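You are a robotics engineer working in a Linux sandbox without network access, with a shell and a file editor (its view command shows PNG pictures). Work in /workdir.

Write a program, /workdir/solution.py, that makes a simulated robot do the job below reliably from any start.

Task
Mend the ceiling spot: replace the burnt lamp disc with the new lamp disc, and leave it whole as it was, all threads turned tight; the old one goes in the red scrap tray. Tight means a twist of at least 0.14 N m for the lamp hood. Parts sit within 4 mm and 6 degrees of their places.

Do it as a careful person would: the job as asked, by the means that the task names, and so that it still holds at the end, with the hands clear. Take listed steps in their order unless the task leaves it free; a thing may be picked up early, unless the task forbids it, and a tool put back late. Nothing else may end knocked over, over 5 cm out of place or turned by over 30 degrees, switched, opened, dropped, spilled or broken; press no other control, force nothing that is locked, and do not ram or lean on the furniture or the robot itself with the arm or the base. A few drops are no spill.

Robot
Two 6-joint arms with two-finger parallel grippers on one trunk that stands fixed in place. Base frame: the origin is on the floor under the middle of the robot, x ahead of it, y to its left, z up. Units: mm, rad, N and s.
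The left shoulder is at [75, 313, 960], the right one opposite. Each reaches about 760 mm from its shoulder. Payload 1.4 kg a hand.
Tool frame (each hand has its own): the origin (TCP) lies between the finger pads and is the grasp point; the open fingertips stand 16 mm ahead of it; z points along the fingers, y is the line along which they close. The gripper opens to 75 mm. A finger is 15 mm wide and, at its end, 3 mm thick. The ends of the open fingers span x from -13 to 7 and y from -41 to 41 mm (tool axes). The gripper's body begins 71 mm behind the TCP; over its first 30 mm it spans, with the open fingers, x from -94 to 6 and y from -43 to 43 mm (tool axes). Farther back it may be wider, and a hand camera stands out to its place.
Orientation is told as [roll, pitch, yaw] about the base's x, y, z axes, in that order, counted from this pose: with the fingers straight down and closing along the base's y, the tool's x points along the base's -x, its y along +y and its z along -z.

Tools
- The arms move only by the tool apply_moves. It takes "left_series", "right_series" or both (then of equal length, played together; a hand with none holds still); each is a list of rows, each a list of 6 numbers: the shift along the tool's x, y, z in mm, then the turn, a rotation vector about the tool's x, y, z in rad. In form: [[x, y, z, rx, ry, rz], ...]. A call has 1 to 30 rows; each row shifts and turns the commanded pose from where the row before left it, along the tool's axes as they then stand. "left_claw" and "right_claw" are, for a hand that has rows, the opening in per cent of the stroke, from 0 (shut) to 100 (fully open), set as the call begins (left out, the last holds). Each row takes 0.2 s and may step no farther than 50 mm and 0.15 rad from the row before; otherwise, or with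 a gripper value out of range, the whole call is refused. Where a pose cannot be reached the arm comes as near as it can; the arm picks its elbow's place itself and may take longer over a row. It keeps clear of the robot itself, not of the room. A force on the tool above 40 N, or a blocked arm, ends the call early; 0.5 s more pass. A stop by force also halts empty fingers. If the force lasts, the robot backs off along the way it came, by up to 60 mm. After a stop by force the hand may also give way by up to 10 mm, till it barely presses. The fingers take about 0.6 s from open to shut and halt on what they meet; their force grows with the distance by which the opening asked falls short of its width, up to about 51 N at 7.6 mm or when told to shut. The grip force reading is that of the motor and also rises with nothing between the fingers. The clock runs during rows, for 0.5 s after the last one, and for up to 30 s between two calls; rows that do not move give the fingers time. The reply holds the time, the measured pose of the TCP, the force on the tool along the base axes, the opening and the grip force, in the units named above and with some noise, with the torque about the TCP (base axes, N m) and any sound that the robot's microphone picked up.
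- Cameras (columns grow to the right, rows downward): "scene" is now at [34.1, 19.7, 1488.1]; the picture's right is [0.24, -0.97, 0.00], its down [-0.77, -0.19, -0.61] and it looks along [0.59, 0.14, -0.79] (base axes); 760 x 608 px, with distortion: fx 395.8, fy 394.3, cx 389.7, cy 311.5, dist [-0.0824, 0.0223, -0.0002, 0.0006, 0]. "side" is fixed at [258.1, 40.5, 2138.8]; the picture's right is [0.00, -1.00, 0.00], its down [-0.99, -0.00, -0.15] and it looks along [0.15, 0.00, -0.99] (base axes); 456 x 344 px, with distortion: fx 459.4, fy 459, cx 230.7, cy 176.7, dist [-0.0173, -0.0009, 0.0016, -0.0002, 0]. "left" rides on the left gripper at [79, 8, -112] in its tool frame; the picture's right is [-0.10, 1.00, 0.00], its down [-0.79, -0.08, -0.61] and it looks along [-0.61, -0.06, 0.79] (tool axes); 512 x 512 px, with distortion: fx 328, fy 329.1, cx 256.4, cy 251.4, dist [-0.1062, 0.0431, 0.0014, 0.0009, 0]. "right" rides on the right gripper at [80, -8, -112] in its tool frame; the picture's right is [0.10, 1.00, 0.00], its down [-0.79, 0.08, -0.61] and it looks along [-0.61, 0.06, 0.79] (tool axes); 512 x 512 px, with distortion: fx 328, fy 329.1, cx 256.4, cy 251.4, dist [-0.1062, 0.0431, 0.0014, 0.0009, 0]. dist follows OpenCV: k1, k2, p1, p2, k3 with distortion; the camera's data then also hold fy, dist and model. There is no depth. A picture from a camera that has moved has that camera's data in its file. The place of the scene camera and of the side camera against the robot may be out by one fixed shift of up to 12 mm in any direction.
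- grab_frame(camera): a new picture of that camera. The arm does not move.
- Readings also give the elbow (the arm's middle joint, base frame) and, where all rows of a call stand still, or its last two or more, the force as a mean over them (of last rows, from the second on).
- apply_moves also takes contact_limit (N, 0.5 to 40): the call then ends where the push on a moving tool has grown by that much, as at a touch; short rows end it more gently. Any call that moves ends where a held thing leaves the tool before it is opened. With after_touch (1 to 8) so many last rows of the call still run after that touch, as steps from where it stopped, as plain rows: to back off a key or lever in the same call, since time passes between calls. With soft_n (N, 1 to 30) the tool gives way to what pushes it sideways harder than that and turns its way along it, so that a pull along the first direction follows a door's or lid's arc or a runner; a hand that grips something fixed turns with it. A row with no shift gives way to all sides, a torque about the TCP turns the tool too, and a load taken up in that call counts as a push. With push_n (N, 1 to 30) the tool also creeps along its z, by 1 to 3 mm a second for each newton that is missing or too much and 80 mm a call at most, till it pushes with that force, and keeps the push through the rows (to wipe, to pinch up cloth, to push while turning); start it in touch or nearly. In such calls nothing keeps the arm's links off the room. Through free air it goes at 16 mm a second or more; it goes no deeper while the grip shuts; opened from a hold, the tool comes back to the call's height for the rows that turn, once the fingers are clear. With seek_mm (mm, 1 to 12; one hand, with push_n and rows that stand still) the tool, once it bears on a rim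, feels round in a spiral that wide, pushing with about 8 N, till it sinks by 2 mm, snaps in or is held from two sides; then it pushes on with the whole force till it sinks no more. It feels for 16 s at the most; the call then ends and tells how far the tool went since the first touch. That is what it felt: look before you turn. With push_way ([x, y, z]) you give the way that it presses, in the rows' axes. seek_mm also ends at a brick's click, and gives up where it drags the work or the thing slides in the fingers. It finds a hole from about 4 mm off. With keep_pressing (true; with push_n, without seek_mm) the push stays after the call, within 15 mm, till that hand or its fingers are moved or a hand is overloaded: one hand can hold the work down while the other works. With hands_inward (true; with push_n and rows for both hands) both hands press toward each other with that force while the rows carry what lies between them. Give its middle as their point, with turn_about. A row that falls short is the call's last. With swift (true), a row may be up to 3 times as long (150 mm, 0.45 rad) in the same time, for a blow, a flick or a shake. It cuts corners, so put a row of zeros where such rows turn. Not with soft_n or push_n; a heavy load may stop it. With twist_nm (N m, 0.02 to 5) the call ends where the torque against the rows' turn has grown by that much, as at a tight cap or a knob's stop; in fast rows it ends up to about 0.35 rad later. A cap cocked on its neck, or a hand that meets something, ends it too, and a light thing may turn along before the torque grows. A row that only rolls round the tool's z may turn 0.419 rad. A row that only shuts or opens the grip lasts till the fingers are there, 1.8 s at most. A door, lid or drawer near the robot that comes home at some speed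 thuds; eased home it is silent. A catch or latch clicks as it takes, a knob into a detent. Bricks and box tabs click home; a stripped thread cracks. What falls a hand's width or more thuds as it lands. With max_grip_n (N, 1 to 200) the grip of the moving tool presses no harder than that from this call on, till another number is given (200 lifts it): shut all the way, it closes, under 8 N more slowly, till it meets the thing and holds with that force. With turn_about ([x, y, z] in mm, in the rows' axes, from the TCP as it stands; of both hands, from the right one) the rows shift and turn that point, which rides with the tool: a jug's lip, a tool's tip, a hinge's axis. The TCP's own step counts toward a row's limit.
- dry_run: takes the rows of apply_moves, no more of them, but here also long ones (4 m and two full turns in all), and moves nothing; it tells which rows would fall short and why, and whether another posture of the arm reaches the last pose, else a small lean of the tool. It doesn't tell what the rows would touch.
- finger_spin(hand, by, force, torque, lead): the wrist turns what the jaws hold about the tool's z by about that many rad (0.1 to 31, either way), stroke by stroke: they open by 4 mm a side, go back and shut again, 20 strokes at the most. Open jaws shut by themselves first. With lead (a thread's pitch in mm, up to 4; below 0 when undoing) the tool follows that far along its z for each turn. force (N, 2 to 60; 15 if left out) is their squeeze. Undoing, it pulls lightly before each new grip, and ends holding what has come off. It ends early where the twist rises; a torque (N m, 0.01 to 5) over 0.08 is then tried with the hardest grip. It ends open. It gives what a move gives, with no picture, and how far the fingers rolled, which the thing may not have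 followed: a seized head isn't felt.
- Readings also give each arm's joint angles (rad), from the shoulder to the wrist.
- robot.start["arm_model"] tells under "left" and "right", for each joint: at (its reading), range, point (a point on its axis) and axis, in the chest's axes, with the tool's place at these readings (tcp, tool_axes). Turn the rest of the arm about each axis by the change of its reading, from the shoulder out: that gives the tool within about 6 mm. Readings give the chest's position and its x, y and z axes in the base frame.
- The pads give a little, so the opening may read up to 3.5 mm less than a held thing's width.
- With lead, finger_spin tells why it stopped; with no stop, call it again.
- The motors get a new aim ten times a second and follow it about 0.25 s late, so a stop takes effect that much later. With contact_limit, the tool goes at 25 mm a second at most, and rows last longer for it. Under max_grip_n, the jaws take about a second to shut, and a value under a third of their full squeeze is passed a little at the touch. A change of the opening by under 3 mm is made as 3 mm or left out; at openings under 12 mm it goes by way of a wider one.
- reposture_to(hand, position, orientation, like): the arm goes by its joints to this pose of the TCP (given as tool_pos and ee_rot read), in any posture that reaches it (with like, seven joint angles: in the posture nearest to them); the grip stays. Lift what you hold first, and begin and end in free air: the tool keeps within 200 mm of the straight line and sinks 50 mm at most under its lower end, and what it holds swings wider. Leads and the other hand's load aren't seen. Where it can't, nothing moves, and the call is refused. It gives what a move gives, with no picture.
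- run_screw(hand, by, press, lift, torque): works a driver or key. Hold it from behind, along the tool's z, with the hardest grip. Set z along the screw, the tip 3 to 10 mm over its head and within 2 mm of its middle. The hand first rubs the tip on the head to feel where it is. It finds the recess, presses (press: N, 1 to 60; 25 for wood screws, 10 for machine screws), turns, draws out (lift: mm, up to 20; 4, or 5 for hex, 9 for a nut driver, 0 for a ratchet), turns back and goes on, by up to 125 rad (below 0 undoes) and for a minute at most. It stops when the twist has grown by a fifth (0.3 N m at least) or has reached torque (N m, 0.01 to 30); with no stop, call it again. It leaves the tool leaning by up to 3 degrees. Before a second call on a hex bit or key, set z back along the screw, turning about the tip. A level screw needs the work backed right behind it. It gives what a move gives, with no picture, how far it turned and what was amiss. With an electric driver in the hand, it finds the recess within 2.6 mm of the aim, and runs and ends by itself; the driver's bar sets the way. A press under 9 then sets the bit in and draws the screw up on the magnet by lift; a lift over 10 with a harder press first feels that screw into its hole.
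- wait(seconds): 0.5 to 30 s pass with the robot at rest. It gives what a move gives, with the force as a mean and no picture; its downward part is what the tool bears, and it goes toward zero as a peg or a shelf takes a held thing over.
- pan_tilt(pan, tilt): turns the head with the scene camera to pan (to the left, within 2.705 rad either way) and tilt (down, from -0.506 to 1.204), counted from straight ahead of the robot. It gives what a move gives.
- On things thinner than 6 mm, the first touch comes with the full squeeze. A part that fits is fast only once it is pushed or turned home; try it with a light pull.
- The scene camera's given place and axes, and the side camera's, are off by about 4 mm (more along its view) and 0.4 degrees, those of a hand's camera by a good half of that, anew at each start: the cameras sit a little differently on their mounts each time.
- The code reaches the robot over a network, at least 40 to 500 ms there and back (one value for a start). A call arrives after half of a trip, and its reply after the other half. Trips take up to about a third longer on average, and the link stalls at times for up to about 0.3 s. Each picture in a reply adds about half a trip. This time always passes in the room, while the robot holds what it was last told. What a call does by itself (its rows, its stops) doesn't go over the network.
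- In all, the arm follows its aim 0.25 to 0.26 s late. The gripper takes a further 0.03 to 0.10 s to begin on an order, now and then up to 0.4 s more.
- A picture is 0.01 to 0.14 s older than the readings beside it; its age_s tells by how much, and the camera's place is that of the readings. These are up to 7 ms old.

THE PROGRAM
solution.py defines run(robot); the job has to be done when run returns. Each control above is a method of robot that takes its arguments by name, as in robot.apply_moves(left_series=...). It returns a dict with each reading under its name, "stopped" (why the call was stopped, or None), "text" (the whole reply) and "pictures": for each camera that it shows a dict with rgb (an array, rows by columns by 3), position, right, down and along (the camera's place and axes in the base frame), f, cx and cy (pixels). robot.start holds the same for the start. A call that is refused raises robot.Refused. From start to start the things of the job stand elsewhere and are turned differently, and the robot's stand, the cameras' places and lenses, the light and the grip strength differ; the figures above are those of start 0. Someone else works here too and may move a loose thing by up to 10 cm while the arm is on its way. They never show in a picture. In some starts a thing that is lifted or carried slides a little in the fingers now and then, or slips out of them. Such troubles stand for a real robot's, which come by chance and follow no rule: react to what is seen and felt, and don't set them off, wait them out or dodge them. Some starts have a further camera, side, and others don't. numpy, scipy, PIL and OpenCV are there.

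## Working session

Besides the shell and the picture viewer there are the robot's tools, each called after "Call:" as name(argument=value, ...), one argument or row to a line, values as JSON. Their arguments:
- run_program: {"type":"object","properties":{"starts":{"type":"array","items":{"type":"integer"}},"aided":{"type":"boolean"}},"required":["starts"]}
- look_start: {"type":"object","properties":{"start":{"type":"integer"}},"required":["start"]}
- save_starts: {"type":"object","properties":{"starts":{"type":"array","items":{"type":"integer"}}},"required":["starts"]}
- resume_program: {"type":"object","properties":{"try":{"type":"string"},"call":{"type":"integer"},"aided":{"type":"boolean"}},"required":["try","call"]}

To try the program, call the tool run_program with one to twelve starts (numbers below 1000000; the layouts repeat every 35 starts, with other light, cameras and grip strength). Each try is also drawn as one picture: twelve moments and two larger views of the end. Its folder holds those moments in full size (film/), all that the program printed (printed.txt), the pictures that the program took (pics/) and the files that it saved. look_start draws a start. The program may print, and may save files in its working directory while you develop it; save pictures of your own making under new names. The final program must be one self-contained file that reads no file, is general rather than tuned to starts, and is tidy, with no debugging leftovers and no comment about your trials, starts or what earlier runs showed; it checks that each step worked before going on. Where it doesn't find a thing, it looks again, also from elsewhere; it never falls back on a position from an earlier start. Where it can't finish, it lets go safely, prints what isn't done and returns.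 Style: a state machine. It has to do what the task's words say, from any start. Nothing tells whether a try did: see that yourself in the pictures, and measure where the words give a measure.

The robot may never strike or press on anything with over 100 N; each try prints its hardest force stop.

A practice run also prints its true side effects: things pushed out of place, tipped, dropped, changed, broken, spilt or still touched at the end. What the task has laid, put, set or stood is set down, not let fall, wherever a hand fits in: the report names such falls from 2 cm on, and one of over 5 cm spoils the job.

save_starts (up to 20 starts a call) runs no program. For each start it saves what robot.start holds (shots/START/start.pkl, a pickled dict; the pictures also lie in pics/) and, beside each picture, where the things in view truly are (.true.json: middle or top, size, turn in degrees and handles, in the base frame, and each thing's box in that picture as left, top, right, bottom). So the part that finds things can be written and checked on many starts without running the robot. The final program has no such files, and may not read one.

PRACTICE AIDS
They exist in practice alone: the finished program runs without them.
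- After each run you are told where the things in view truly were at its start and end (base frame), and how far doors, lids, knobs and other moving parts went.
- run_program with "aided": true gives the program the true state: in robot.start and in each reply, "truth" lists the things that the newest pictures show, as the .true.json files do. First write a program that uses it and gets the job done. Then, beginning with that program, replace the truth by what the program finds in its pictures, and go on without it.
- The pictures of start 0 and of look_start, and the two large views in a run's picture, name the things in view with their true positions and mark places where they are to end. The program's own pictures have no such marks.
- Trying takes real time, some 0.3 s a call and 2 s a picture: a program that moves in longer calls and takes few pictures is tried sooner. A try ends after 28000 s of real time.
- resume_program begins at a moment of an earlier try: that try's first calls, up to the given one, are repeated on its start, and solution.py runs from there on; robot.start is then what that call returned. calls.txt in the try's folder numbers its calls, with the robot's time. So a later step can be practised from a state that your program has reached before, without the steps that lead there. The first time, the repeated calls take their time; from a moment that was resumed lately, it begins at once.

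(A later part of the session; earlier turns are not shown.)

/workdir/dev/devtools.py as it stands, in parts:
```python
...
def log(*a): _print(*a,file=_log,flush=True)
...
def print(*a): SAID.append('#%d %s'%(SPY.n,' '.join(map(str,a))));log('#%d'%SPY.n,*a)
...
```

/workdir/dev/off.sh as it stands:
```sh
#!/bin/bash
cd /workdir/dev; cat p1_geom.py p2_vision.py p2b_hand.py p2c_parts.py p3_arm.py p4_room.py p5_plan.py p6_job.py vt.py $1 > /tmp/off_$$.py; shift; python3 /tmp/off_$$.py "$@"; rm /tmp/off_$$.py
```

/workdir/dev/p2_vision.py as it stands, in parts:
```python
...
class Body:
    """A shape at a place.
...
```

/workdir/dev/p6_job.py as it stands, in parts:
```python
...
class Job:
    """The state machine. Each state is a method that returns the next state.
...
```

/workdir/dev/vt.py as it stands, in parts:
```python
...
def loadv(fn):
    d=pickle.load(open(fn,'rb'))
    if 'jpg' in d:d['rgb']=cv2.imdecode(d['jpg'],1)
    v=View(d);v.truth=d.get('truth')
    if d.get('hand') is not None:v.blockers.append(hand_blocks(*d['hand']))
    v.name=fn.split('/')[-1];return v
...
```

View /tmp/s.png

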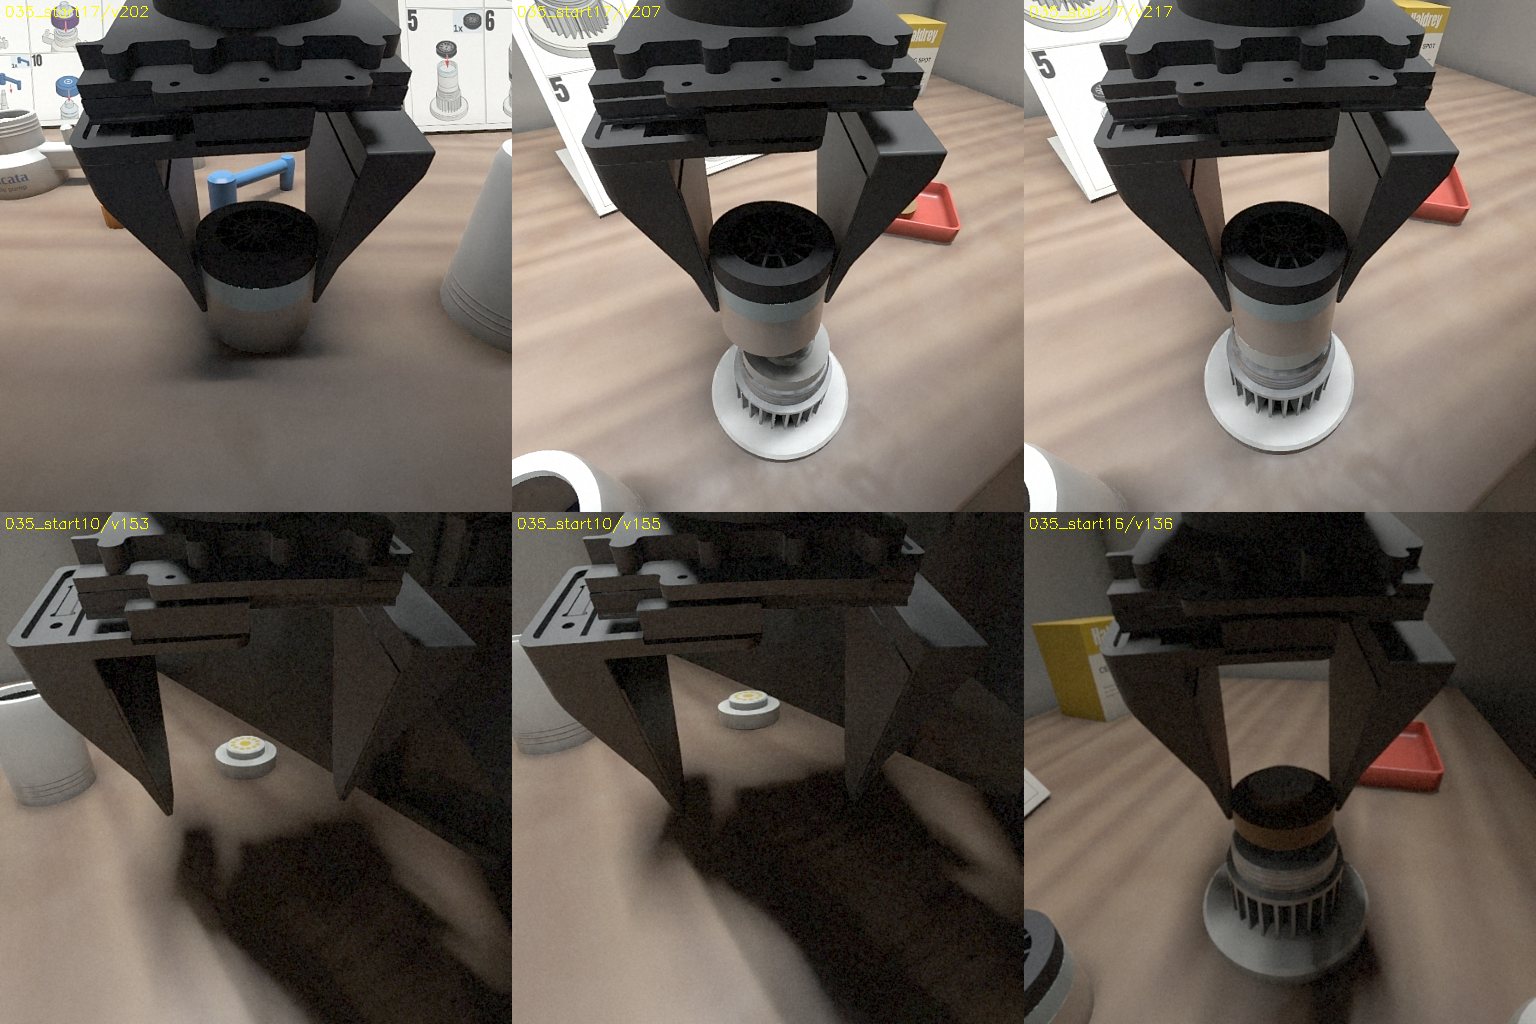

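```bash
cd /workdir/dev; cat > t40.py <<'E'
import re
class RB:start=pickle.load(open('/workdir/shots/0/start.pkl','rb'))
J=Job(RB);names={'+'.join(p.name[:5] for p in x.pieces):x for x in J.singles+J.piles}
def dataset(runs):
    out=[]
    for r in runs:
        part=None
        for l in open(r+'/log.txt'):
            m=re.match(r'  carry \d+ \((.*?) (base|table)\[',l)
            if m:part=names[m.group(1)]
            m=re.match(r'\s+find (\d+) (see_part|see_hold) r\d+ B\[(.*?)\] ax\[(.*?)\] q([\d.]+)',l)
            if m and part:
                ax=np.array(m.group(4).split(),float)/100
                out.append((r+'/v%03d.pkl'%int(m.group(1)),m.group(2),part,Body(part.shape,np.array(m.group(3).split(),float),np.r_[ax,np.sqrt(1-ax@ax)]),float(m.group(5))))
    return out
def grain(v):return np.median(np.abs(v.slopes[::3,::3]).reshape(-1,4),0)
if __name__=='__main__':
    for r in sorted(glob.glob('/workdir/runs/035*')):
        v=loadv(sorted(glob.glob(r+'/v1[5-9]*.pkl'))[0]);L=v.light[::2,::2];S=np.abs(v.slopes[::2,::2])
        print(r[-8:],' '.join('L%d:%.2f/%.2f'%(a,np.median(S[(L>a)&(L<b)][:,0]),np.median(S[(L>a)&(L<b)][:,1])) for a,b in((14,24),(24,40),(40,70),(70,120),(120,250)) if ((L>a)&(L<b)).sum()>300))
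E
./off.sh t40.py
```

```text
_start10 L14:0.44/0.44 L24:0.53/0.47 L40:0.59/0.49 L70:0.54/0.47 L120:0.52/0.48
_start11 L14:0.34/0.32 L24:0.65/0.40 L40:0.67/0.40 L70:0.41/0.36 L120:0.64/0.37
_start12 L14:0.22/0.25 L24:0.26/0.25 L40:0.27/0.25 L70:0.27/0.24
_start13 L14:0.45/0.45 L24:0.60/0.50 L40:0.80/0.55 L70:0.57/0.51 L120:0.79/0.54
_start14 L14:0.22/0.22 L24:0.32/0.25 L40:0.29/0.25 L70:0.28/0.24 L120:0.74/0.25
_start15 L14:0.30/0.28 L24:0.51/0.36 L40:0.53/0.36 L70:0.36/0.33 L120:0.85/0.34
_start16 L14:0.35/0.34 L24:0.52/0.42 L40:0.48/0.41 L70:0.43/0.40 L120:1.18/0.41
_start17 L14:0.21/0.20 L24:0.31/0.23 L40:0.33/0.23 L70:0.26/0.22 L120:0.47/0.28
_start18 L14:0.18/0.18 L24:0.31/0.23 L40:0.23/0.20 L70:0.23/0.21 L120:0.49/0.27
_start19 L14:0.46/0.42 L24:0.57/0.50 L40:0.79/0.53 L70:0.62/0.51 L120:0.62/0.52
_start20 L14:0.41/0.39 L24:0.54/0.45 L40:0.47/0.43 L70:0.47/0.44 L120:1.36/0.47
_start30 L14:0.18/0.17 L24:0.22/0.19 L40:0.28/0.21 L70:0.21/0.19 L120:0.33/0.22
```

```bash
cd /workdir/dev; ls; wc -l p*.py; cat build.sh
```

```text
a1.py
a2.py
a3.py
a4.py
build.sh
devtools.py
e1.py
e10.py
e11.py
e12.py
e13.py
e14.py
e15.py
e16.py
e17.py
e2.py
e3.py
e4.py
e5.py
e6.py
e7.py
e8.py
e9.py
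ed.py
fits.pkl
lg.sh
lib0.py
mont.py
off.sh
old
p1_geom.py
p2_vision.py
p2b_hand.py
p2c_parts.py
p3_arm.py
p4_room.py
p5_plan.py
p6_job.py
t1.py
t2.py
t20.py
t21.py
t22.py
t23.py
t24.py
t25.py
t26.py
t27.py
t28.py
t29.py
t3.py
t30.py
t31.py
t32.py
t33.py
t34.py
t35.py
t36.py
t37.py
t38.py
t39.py
t4.py
t40.py
t5.py
t6.py
t7.py
t8.py
vis0.py
vt.py
x_probe.py
x_resume.py
x_single.py
  107 p1_geom.py
  309 p2_vision.py
   52 p2b_hand.py
   71 p2c_parts.py
  279 p3_arm.py
  123 p4_room.py
  198 p5_plan.py
  730 p6_job.py
 1869 total
#!/bin/bash
# build.sh [final]
cd /workdir/dev; P="p1_geom.py p2_vision.py p2b_hand.py p2c_parts.py p3_arm.py p4_room.py p5_plan.py p6_job.py"
if [ "$1" = final ]; then cat $P > ../solution.py; else cat $P devtools.py $1 > ../solution.py; fi; python3 -m py_compile ../solution.py
```

```bash
cd /workdir/dev; cat p1_geom.py p2_vision.py p2b_hand.py
```

```text
import itertools
from collections import namedtuple

import cv2
import numpy as np
from scipy.spatial import ConvexHull

# ---------------------------------------------------------------- geometry

EX, EY, UP = np.eye(3)
DOWN = np.diag([-1.0, 1.0, -1.0])


def unit(v):
    return v / np.maximum(np.linalg.norm(v, axis=-1, keepdims=True), 1e-12)


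def rot(v):
    return cv2.Rodrigues(np.array(v, float))[0]


def rotvec(R):
    sine = np.array([R[2, 1] - R[1, 2], R[0, 2] - R[2, 0], R[1, 0] - R[0, 1]]) / 2
    return unit(sine) * np.arctan2(np.linalg.norm(sine), (np.trace(R) - 1) / 2)


def turn_onto(a, b):
    """The smallest turn that takes direction a to direction b, as a rotation vector."""
    c = np.cross(a, b)
    return unit(c) * np.arctan2(np.linalg.norm(c), a @ b)


def attitude(yaw, lean):
    """Tool axes for a hand that faces yaw, with its fingers leaning forward by lean."""
    return rot(UP * yaw) @ rot(-EY * lean) @ DOWN


def facing(R):
    return float(np.arctan2(-R[0, 1], R[1, 1]))


def heading(yaw):
    return np.array([np.cos(yaw), np.sin(yaw), 0.0])


def level(v):
    return np.array([v[0], v[1], 0.0])


def span(a, b):
    return float(np.hypot(a[0] - b[0], a[1] - b[1]))


def at_height(p, z):
    return np.array([p[0], p[1], z], float)


def grid(centre, half_x, half_y, step):
    x, y = np.meshgrid(np.arange(-half_x, half_x + 1, step), np.arange(-half_y, half_y + 1, step), indexing="ij")
    return centre + np.dstack([x, y, 0 * x])


# ---------------------------------------------------------------- kinematics

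SHOULDER = {"left": np.array([60.0, 300.0, 960.0]), "right": np.array([60.0, -300.0, 960.0])}
JOINT_AXES = np.array([UP, EY, EY, EY, EX, UP])
LINKS = np.array([[20, 0, 0], [0, 0, 264], [-60, 0, 245], [0, 0, 74], [0, 0, 0], [44, 0, 166.3]])
JOINT_LOW = np.array([-1.9, -1.0, 0.62, -1.45, -1.2, -1.95])
JOINT_HIGH = np.array([1.9, 1.95, 2.9, 1.47, 1.2, 1.95])


def chain(side, q):
    """Points on the six joint axes and the TCP, the axes, and the tool's orientation."""
    points, axes, R = [SHOULDER[side]], [], np.eye(3)
    for angle, axis, link in zip(q, JOINT_AXES, LINKS):
        axes.append(R @ axis)
        R = R @ rot(axis * angle)
        points.append(points[-1] + R @ link)
    return np.array(points), np.array(axes), R


def forward(side, q):
    points, _, R = chain(side, q)
    return points[-1], R


def jacobian(side, q):
    points, axes, _ = chain(side, q)
    return np.vstack([np.cross(axes, points[-1] - points[:-1]).T, axes.T])


def inverse(side, p, R):
    """Joint angles (elbow up) for a tool pose; out of reach gives a straight elbow."""
    wrist = p - R @ LINKS[5] - SHOULDER[side]
    swing = np.arctan2(wrist[1], wrist[0])
    M = rot(-UP * swing) @ R
    pitch = np.arctan2(M[0, 2], M[2, 2]) % (2 * np.pi)
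    out = np.hypot(wrist[0], wrist[1]) - LINKS[0, 0] - LINKS[3, 2] * np.sin(pitch)
    up = wrist[2] - LINKS[3, 2] * np.cos(pitch)
    upper, fore = np.linalg.norm(LINKS[1:3], axis=1)
    bend = np.arccos(np.clip((out**2 + up**2 - upper**2 - fore**2) / (2 * upper * fore), -1, 1))
    lift = np.arctan2(out, up) - np.arctan2(fore * np.sin(bend), upper + fore * np.cos(bend))
    elbow = bend + np.arctan2(-LINKS[2, 0], LINKS[2, 2])
    return np.array([swing, lift, elbow, pitch - lift - elbow,
                     -np.arcsin(np.clip(M[1, 2], -1, 1)), np.arctan2(M[1, 0], M[1, 1])])


# ---------------------------------------------------------------- edge fitting

GOOD_FIT, SURE_FIT = 0.45, 0.63


class Shape:
    """A round body, in mm from its foot.

    rims: (radius, height, contrast, side); contrast 1 is bright inside, -1 dark inside, 0 either.
    walls: (radius, low, high) cylinders whose silhouette shows.
    solids: (radius, low, high) cylinders that hide what is behind them.
    """

    def __init__(self, rims=(), walls=(), solids=()):
        self.rims, self.walls, self.solids = list(rims), list(walls), list(solids)

    def raised(self, dz):
        return Shape([(r, h + dz, c, s) for r, h, c, s in self.rims],
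                     [(r, a + dz, b + dz) for r, a, b in self.walls],
                     [(r, a + dz, b + dz) for r, a, b in self.solids])

    def covered(self):
        """What still shows when another piece sits on top."""
        return Shape([rim for rim in self.rims if rim[3] == "near" and rim[1] < self.top() - 2], (), self.solids)

    def radius(self):
        return max(r for r, _, _ in self.solids)

    def top(self):
        return max(high for _, _, high in self.solids)

    def __add__(self, other):
        return Shape(self.rims + other.rims, self.walls + other.walls, self.solids + other.solids)


class Body:
    """A shape at a place.

    A fit adds its quality (the share of the outline that lies on edges), its evidence (which also
    grows with the outline's length, to compare different shapes) and its covariance.
    """

    def __init__(self, shape, foot, axis=UP, quality=0.0):
        self.shape, self.foot, self.axis = shape, np.array(foot, float), np.array(axis, float)
        self.quality, self.evidence, self.cov = quality, 0.0, None

    def axes(self):
        across = unit(np.cross(self.axis, EX if abs(self.axis[0]) < 0.9 else EY))
        return np.array([across, np.cross(self.axis, across), self.axis])

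    def point(self, height):
        return self.foot + height * self.axis

    def middle(self):
        return self.point(self.shape.top() / 2)

    def stands(self):
        return self.axis[2] > 0.75

    def lowest(self):
        return self.foot[2] - (self.shape.radius() + 1) * np.hypot(*self.axis[:2])

    def highest(self):
        return self.point(self.shape.top())[2] + self.foot[2] - self.lowest()

    def moved(self, shift):
        return Body(self.shape, self.foot + shift, self.axis)

    def turned(self, turn):
        """The body turned about its middle by a rotation vector."""
        axis = rot(turn) @ self.axis
        return Body(self.shape, self.middle() - axis * self.shape.top() / 2, axis)

    def at_rest(self, floor):
        """The body as it stands or lies on a floor."""
        body = self.turned(turn_onto(self.axis, UP if self.stands() else unit(level(self.axis))))
        return body.moved((floor - body.lowest()) * UP)

    def spread(self, across):
        """How far a fit may take a body at rest from where it is thought to be."""
        return across, 3, 0.008 if self.stands() else 0.12

    def hides(self, points, eye, grow=0.0):
        B = self.axes()
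        X = (points - self.foot) @ B.T
        d = (eye - points) @ B.T
        rise = np.where(np.abs(d[:, 2]) < 1e-6, 1e-6, d[:, 2])
        nearest = -(X[:, :2] * d[:, :2]).sum(1) / np.maximum((d[:, :2] ** 2).sum(1), 1e-9)
        hidden = np.zeros(len(X), bool)
        for r, low, high in self.shape.solids:
            a, b = (low - grow - X[:, 2]) / rise, (high + grow - X[:, 2]) / rise
            t0, t1 = np.maximum(np.minimum(a, b), 0), np.minimum(np.maximum(a, b), 1)
            t = np.clip(nearest, t0, t1)[:, None]
            hidden |= (t1 > t0) & (np.linalg.norm(X[:, :2] + t * d[:, :2], axis=1) < r + grow)
        return hidden


class View:
    """One picture with its camera, and the means to find bodies in it by their edges."""

    def __init__(self, picture):
        self.rgb = np.asarray(picture["rgb"])
        self.eye = np.array(picture["position"], float)
        u, _, vt = np.linalg.svd(np.array([picture[k] for k in ("right", "down", "along")], float))
        self.axes = u @ vt
        self.focal = np.array([picture["f"], picture.get("fy", picture["f"])])
        self.centre = np.array([picture["cx"], picture["cy"]])
        self.dist = np.array(picture.get("dist", np.zeros(5)), float)
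        image = self.rgb.astype(np.float32)
        tones = np.dstack([image @ np.float32([0.1, 0.35, 0.55]), 1.5 * (image[..., 0] - image[..., 2])])
        self.light = cv2.GaussianBlur(tones[..., 0], (0, 0), 2.5) + 14
        sharp = cv2.GaussianBlur(tones, (0, 0), 0.8) - 0.8 * cv2.GaussianBlur(tones, (0, 0), 3.0)
        self.slopes = np.dstack([cv2.Sobel(sharp, cv2.CV_32F, 1, 0), cv2.Sobel(sharp, cv2.CV_32F, 0, 1)]) / 8
        self.colour = np.log(cv2.GaussianBlur(image, (0, 0), 1.0) + 8)
        self.free = np.zeros(image.shape[:2], np.uint8)
        self.free[3:-3, 3:-3] = 1
        self.blockers, self.wood, self.deepest_shade = [], None, -0.8

    def pixel(self, points):
        Y = (points - self.eye) @ self.axes.T
        depth = np.maximum(Y[..., 2], 1e-3)
        x, y = np.clip(Y[..., 0] / depth, -9, 9), np.clip(Y[..., 1] / depth, -9, 9)
        r = np.minimum(x * x + y * y, 2.5)
        k1, k2, p1, p2, k3 = self.dist
        gain = 1 + r * (k1 + r * (k2 + r * k3))
        return np.stack([x * gain + 2 * p1 * x * y + p2 * (r + 2 * x * x),
                         y * gain + p1 * (r + 2 * y * y) + 2 * p2 * x * y], -1) * self.focal + self.centre

    def ray(self, pixel):
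        K = np.array([[self.focal[0], 0, self.centre[0]], [0, self.focal[1], self.centre[1]], [0, 0, 1]])
        x, y = cv2.undistortPoints(np.array(pixel, float).reshape(1, 1, 2), K, self.dist).ravel()
        return unit(np.array([x, y, 1.0]) @ self.axes)

    @staticmethod
    def sample(image, pixels, how=cv2.INTER_LINEAR):
        flat = pixels.reshape(-1, 2).astype(np.float32)
        width = min(len(flat), 4096)
        grid = np.vstack([flat, np.zeros((-len(flat) % width, 2), np.float32)]).reshape(-1, width, 2)
        values = cv2.remap(image, grid, None, how).reshape((-1,) + image.shape[2:])
        return values[:len(flat)].reshape(pixels.shape[:-1] + image.shape[2:])

    def sees(self, pixels):
        return self.sample(self.free, pixels, cv2.INTER_NEAREST) > 0

    def shows(self, points):
        """Which points lie in the picture with nothing known in front of them."""
        flat = points.reshape(-1, 3)
        seen = self.sees(self.pixel(flat))
        for blocker in self.blockers:
            seen &= ~blocker.hides(flat, self.eye, 4.0)
        return seen.reshape(points.shape[:-1])

    def tint(self, points):
        """Brightness, redness and warmth at the points, on a log scale."""
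        red, green, blue = np.moveaxis(self.sample(self.colour, self.pixel(points)), -1, 0)
        return np.stack([green, red - green, red - blue], -1)

    def ring(self, body, radius, height):
        """The points that show of a circle round the body's axis."""
        turn = np.linspace(0, 2 * np.pi, 36, endpoint=False)
        points = body.point(height) + radius * np.c_[np.cos(turn), np.sin(turn)] @ body.axes()[:2]
        return points[self.shows(points) & ~body.hides(points, self.eye)]

    def usual_tint(self, points):
        return np.median(self.tint(points), 0) if len(points) > 8 else np.full(3, np.nan)

    def table_tint(self, body):
        """The tint of the table round a body that stands on it."""
        points = np.vstack([self.ring(body, radius, 0) for radius in (60, 75, 90, 105)])
        return self.usual_tint(points[points[:, 0] < body.foot[0] + 40])

    def is_wood(self, points):
        light, red, warm = np.moveaxis(self.tint(points) - self.wood, -1, 0)
        fade = 0.05 * np.clip(-0.8 - light, 0, None)
        return ((light > self.deepest_shade) & (light < 0.5) & (red > -0.09 - fade) & (red < 0.16)
                & (warm > -0.14 - 2 * fade) & (warm < 0.26))

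    def edge(self, pixels, normals, contrast, how=cv2.INTER_LINEAR):
        g = self.sample(self.slopes, pixels, how)
        tone = g[..., 0] * normals[..., 0] + g[..., 2] * normals[..., 1]
        hue = g[..., 1] * normals[..., 0] + g[..., 3] * normals[..., 1]
        fall = np.where(contrast == 0, np.abs(tone), -contrast * tone)
        return np.hypot(np.maximum(fall, 0), hue * (fall > -0.3 * np.abs(hue)))

    def outline(self, body, spacing=3.0):
        """The body's visible edges: points, pixels, outward normals in the picture, contrast, number."""
        B = body.axes()
        eye = B @ (self.eye - body.foot)
        azimuth, off_axis = np.arctan2(eye[1], eye[0]), np.hypot(eye[0], eye[1])
        density = self.focal[0] / np.linalg.norm(eye) / spacing
        rows = []
        for k, (r, h, contrast, side) in enumerate(body.shape.rims):
            turn = np.linspace(0, 2 * np.pi, int(np.clip(2 * np.pi * r * density, 20, 110)), endpoint=False)
            if side != "all":
                turn = turn[(np.cos(turn) * off_axis > r) == (side == "near")]
            c, s, one = np.cos(turn + azimuth), np.sin(turn + azimuth), np.ones(len(turn))
            rows.append(np.c_[r * c, r * s, h * one, -s, c, 0 * one, contrast * one, k * one])
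        for k, (r, low, high) in enumerate(body.shape.walls, len(rows)):
            n = int(np.clip((high - low) * density * off_axis / np.linalg.norm(eye), 2, 40))
            for side in (-1, 1) if off_axis > 1.15 * r else ():
                x, y, _ = r * heading(azimuth + side * np.arccos(r / off_axis))
                rows.append([[x, y, z, 0, 0, side, 0, k] for z in np.linspace(low, high, n)])
        rows = np.vstack(rows)
        points = body.foot + rows[:, :3] @ B
        hidden = body.hides(points, self.eye)
        for blocker in self.blockers:
            hidden |= blocker.hides(points, self.eye, 2.0)
        points, rows = points[~hidden], rows[~hidden]
        pixels = self.pixel(points)
        along = unit(self.pixel(points + 0.1 * rows[:, 3:6] @ B) - pixels)
        return points, pixels, np.c_[-along[:, 1], along[:, 0]], rows[:, 6], rows[:, 7]

    def sweep(self, body, reach):
        """Slides the outline over the picture, up to reach mm; gives the best score and place."""
        points, pixels, normals, contrast, _ = self.outline(body, 5.0)
        if len(points) < 8:
            return 0.0, body
        middle = points.mean(0)
        distance = np.linalg.norm(middle - self.eye)
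        steps = np.ceil(min(reach * self.focal[0] / distance, 100) / 1.5)
        grid = np.arange(-steps, steps + 1) * 1.5
        shifts = np.stack(np.meshgrid(grid, grid), -1).reshape(-1, 1, 2)
        trial = pixels + shifts
        e = self.edge(trial, normals, contrast) / np.maximum(self.sample(self.light, trial), 14)
        score = np.where(self.sees(trial), e / (e + 0.05), 0.2).mean(1)
        best = score.argmax()
        place = self.eye + self.ray(self.pixel(middle) + shifts[best, 0]) * distance
        return float(score[best]), body.moved(place - middle)

    def offsets(self, points, pixels, normals, contrast, width):
        """For each outline point: the way to the picture's edge, its weight, and pixels per mm."""
        t = np.arange(-width - 1, width + 1.01, 0.5)
        line = pixels[:, None] + t[:, None] * normals[:, None]
        along = np.c_[-normals[:, 1], normals[:, 0]][:, None]
        e = sum(self.edge(line + k * along, normals[:, None], contrast[:, None], cv2.INTER_CUBIC)
                for k in (-1, 0, 1)) / 3 / self.sample(self.light, pixels)[:, None]
        mid = e[:, 1:-1]
        merit = mid / (mid + 0.04) * ((mid >= e[:, :-2]) & (mid > e[:, 2:])) * np.exp(-0.5 * (t[1:-1] / width) ** 2)
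        i, k = np.arange(len(e)), merit.argmax(1) + 1
        before, peak, after = e[i, k - 1], e[i, k], e[i, k + 1]
        way = t[k] + 0.25 * np.clip((before - after) / np.minimum(before - 2 * peak + after, -1e-9), -1, 1)
        weight = np.where(merit.max(1) > 0, peak**2 / (peak**2 + 0.025**2), 0)
        gain = np.stack([((self.pixel(points + 0.1 * b) - pixels) * normals).sum(1) * 10 for b in np.eye(3)], 1)
        return way, weight, gain

    def refine(self, start, prior, spread, widths=(5, 3, 2, 1.5, 1.5)):
        """Fits place and tilt to the edges; spread (across, height, tilt) ties it to the prior."""
        body = Body(start.shape, start.foot, start.axis)
        tie = np.diag(np.array(spread, float)[[0, 0, 1, 2, 2, 2]] ** -2)
        for width in widths:
            points, pixels, normals, contrast, _ = self.outline(body)
            seen = self.sees(pixels) if len(points) else np.zeros(0, bool)
            if seen.sum() < 12:
                return Body(start.shape, start.foot, start.axis)
            way, weight, gain = self.offsets(points[seen], pixels[seen], normals[seen], contrast[seen], width)
            lever = np.cross(points[seen] - body.foot, gain)
            J = np.c_[gain, lever - np.outer(lever @ body.axis, body.axis)]
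            pull = tie @ np.r_[prior.foot - body.foot, turn_onto(body.axis, prior.axis)]
            step = np.zeros(6)
            for scale in (width, width / 2, width / 3, max(width / 4, 0.4)):
                w = weight / (1 + ((way - J @ step) / scale) ** 2) ** 2 / 1.5**2
                information = J.T @ (J * w[:, None]) + tie
                step = np.linalg.solve(information, J.T @ (w * way) + pull)
            body = Body(body.shape, body.foot + step[:3], rot(step[3:]) @ body.axis)
        support = float((weight * (np.abs(way - J @ step) < 0.9)).sum())
        body.quality, body.evidence = support / max(seen.sum(), 0.5 * len(seen)), support - 0.4 * seen.sum()
        body.cov = np.linalg.inv(information)
        return body

    def find(self, guess, reach, spread):
        """The best fit of a body within about reach mm of a guess."""
        depth = unit(guess.foot - self.eye)
        nearer = [d for d in (0, -1, 1, -2, 2) if abs(d) * 8 <= reach]
        starts = sorted((self.sweep(guess.moved(depth * d * 8), reach) for d in nearer), key=lambda s: -s[0])
        return max((self.refine(start, guess, spread) for _, start in starts[:2]), key=lambda b: b.quality)

    def find_widely(self, guess, reach, spread, tilt, slide=0):
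        """As find; where that fails, also tries the body tilted by up to tilt and slid down by up to slide."""
        near = self.find(guess, reach, spread)
        if near.quality > SURE_FIT:
            return near
        lower, reach = guess.moved(-slide / 2 * guess.axis), reach + (slide + tilt * guess.shape.top()) / 2
        turns = [t for t in grid(np.zeros(3), 300, 300, 100).reshape(-1, 3) / 1000 if np.linalg.norm(t) < tilt]
        starts = sorted((self.sweep(lower.turned(t @ guess.axes()), reach) for t in turns), key=lambda s: -s[0])
        far = max((self.find(start, 16, spread) for _, start in starts[:3]), key=lambda b: b.quality)
        return far if far.quality > max(SURE_FIT, near.quality + 0.08) else near

    def search(self, shape, centre, reach, fits, axes=(UP,)):
        """The best fit of a body at rest on the level of centre and within reach of it, or None."""
        tile = abs(self.eye[2] - centre[2]) / 10 + 12
        tiles = grid(centre, reach // tile * tile, reach // tile * tile, tile).reshape(-1, 3)
        tiles = tiles[self.sees(self.pixel(tiles)) & (np.linalg.norm(tiles - centre, axis=1) < reach + tile / 2)]
        starts = [Body(shape, foot - axis * shape.top() / 2, axis).at_rest(centre[2]) for foot in tiles for axis in axes]
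        guesses = []
        for _, body in sorted((self.sweep(start, 0.55 * tile) for start in starts), key=lambda s: -s[0]):
            sight = body.middle() - self.eye
            guess = body.moved(sight * (centre[2] - body.lowest()) / sight[2])
            if len(guesses) < 8 and fits(self, guess):
                guesses.append(guess)
        found = [self.find(guess, 7, guess.spread(8)) for guess in guesses]
        return max((body for body in found if fits(self, body)), key=lambda b: b.quality, default=None)

    def edginess(self, body):
        """How marked the edges are along a body's outline."""
        _, pixels, normals, contrast, _ = self.outline(body)
        strength = (self.edge(pixels, normals, contrast) / self.sample(self.light, pixels))[self.sees(pixels)]
        return np.median(strength) if len(strength) > 30 else np.nan


class Blocks:
    """Convex solids, given by their faces in a frame, that hide things from a camera."""

    def __init__(self, solids, p=np.zeros(3), R=np.eye(3)):
        self.solids, self.p, self.R = solids, p, R

    def hides(self, points, eye, grow=0.0):
        X, d = (points - self.p) @ self.R, (eye - points) @ self.R
        hidden = np.zeros(len(X), bool)
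        for faces in self.solids:
            rate = d @ faces[:, :3].T
            t = (grow - faces[:, 3] - X @ faces[:, :3].T) / np.where(np.abs(rate) < 1e-9, 1e-9, rate)
            hidden |= np.where(rate < 0, t, 0).max(1).clip(0) < np.where(rate < 0, 1, t).min(1).clip(max=1)
        return hidden


# ---------------------------------------------------------------- the robot's own shape

OPEN = 75.0
PARK_YAW = {"left": 0.45, "right": 0.0}
PARKED_HAND = Shape(solids=[(80, 15, 100), (115, 100, 340)])
CAMERA = np.array([79.0, 0.0, -112.0])
PLATE_CORNER = np.array([168.0, 436.0, 850.0])
PLATE = Blocks([ConvexHull(list(itertools.product((-200, 162), (-432, 432), (846, 850)))).equations])
PALM = ConvexHull(list(itertools.product((-94, 11), (-70, 70), (-60, -101)))).equations
FINGER = ConvexHull([[7, 0, 16], [7, 3, 16], [-9, 0, 15], [-9, 3, 15], [4, 10, -8], [10, 23, -51],
                     [8, 0, -71], [8, 27, -71], [-76, 0, -71], [-76, 27, -71]]).equations


def hand_blocks(p, R, gap):
    finger = FINGER - np.outer(FINGER[:, 1], [0, 0, 0, gap / 2])
    return Blocks([finger, finger * [1, -1, 1, 1], PALM], p, R)


def hand_balls(gap):
    """Balls (x, y, z, radius; tool frame) that cover the fingers, palm, camera and wrist."""
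    half = [[-1, gap / 2 + 1, 9, 7], [-8, gap / 2 + 3, -14, 11], [-6, gap / 2 + 9, -42, 15],
            [-42, gap / 2 + 9, -52, 15], [-10, 50, -85, 20], [-75, 50, -85, 22]]
    middle = [[*CAMERA, 21], [40, 0, -125, 20], [-44, 0, -120, 45], [-44, 0, -166, 42]]
    return np.vstack([half, np.array(half) * [1, -1, 1, 1], middle])


def pad_tip(lean):
    """The lowest part of the finger pads, in the tool's frame."""
    return np.array([np.interp(lean, (-0.6, 0, 0.6), (-6, -1, 4)), 0, 15.5])


def grip_pose(point, yaw, lean):
    R = attitude(yaw, lean)
    return point - R @ pad_tip(lean), R
```

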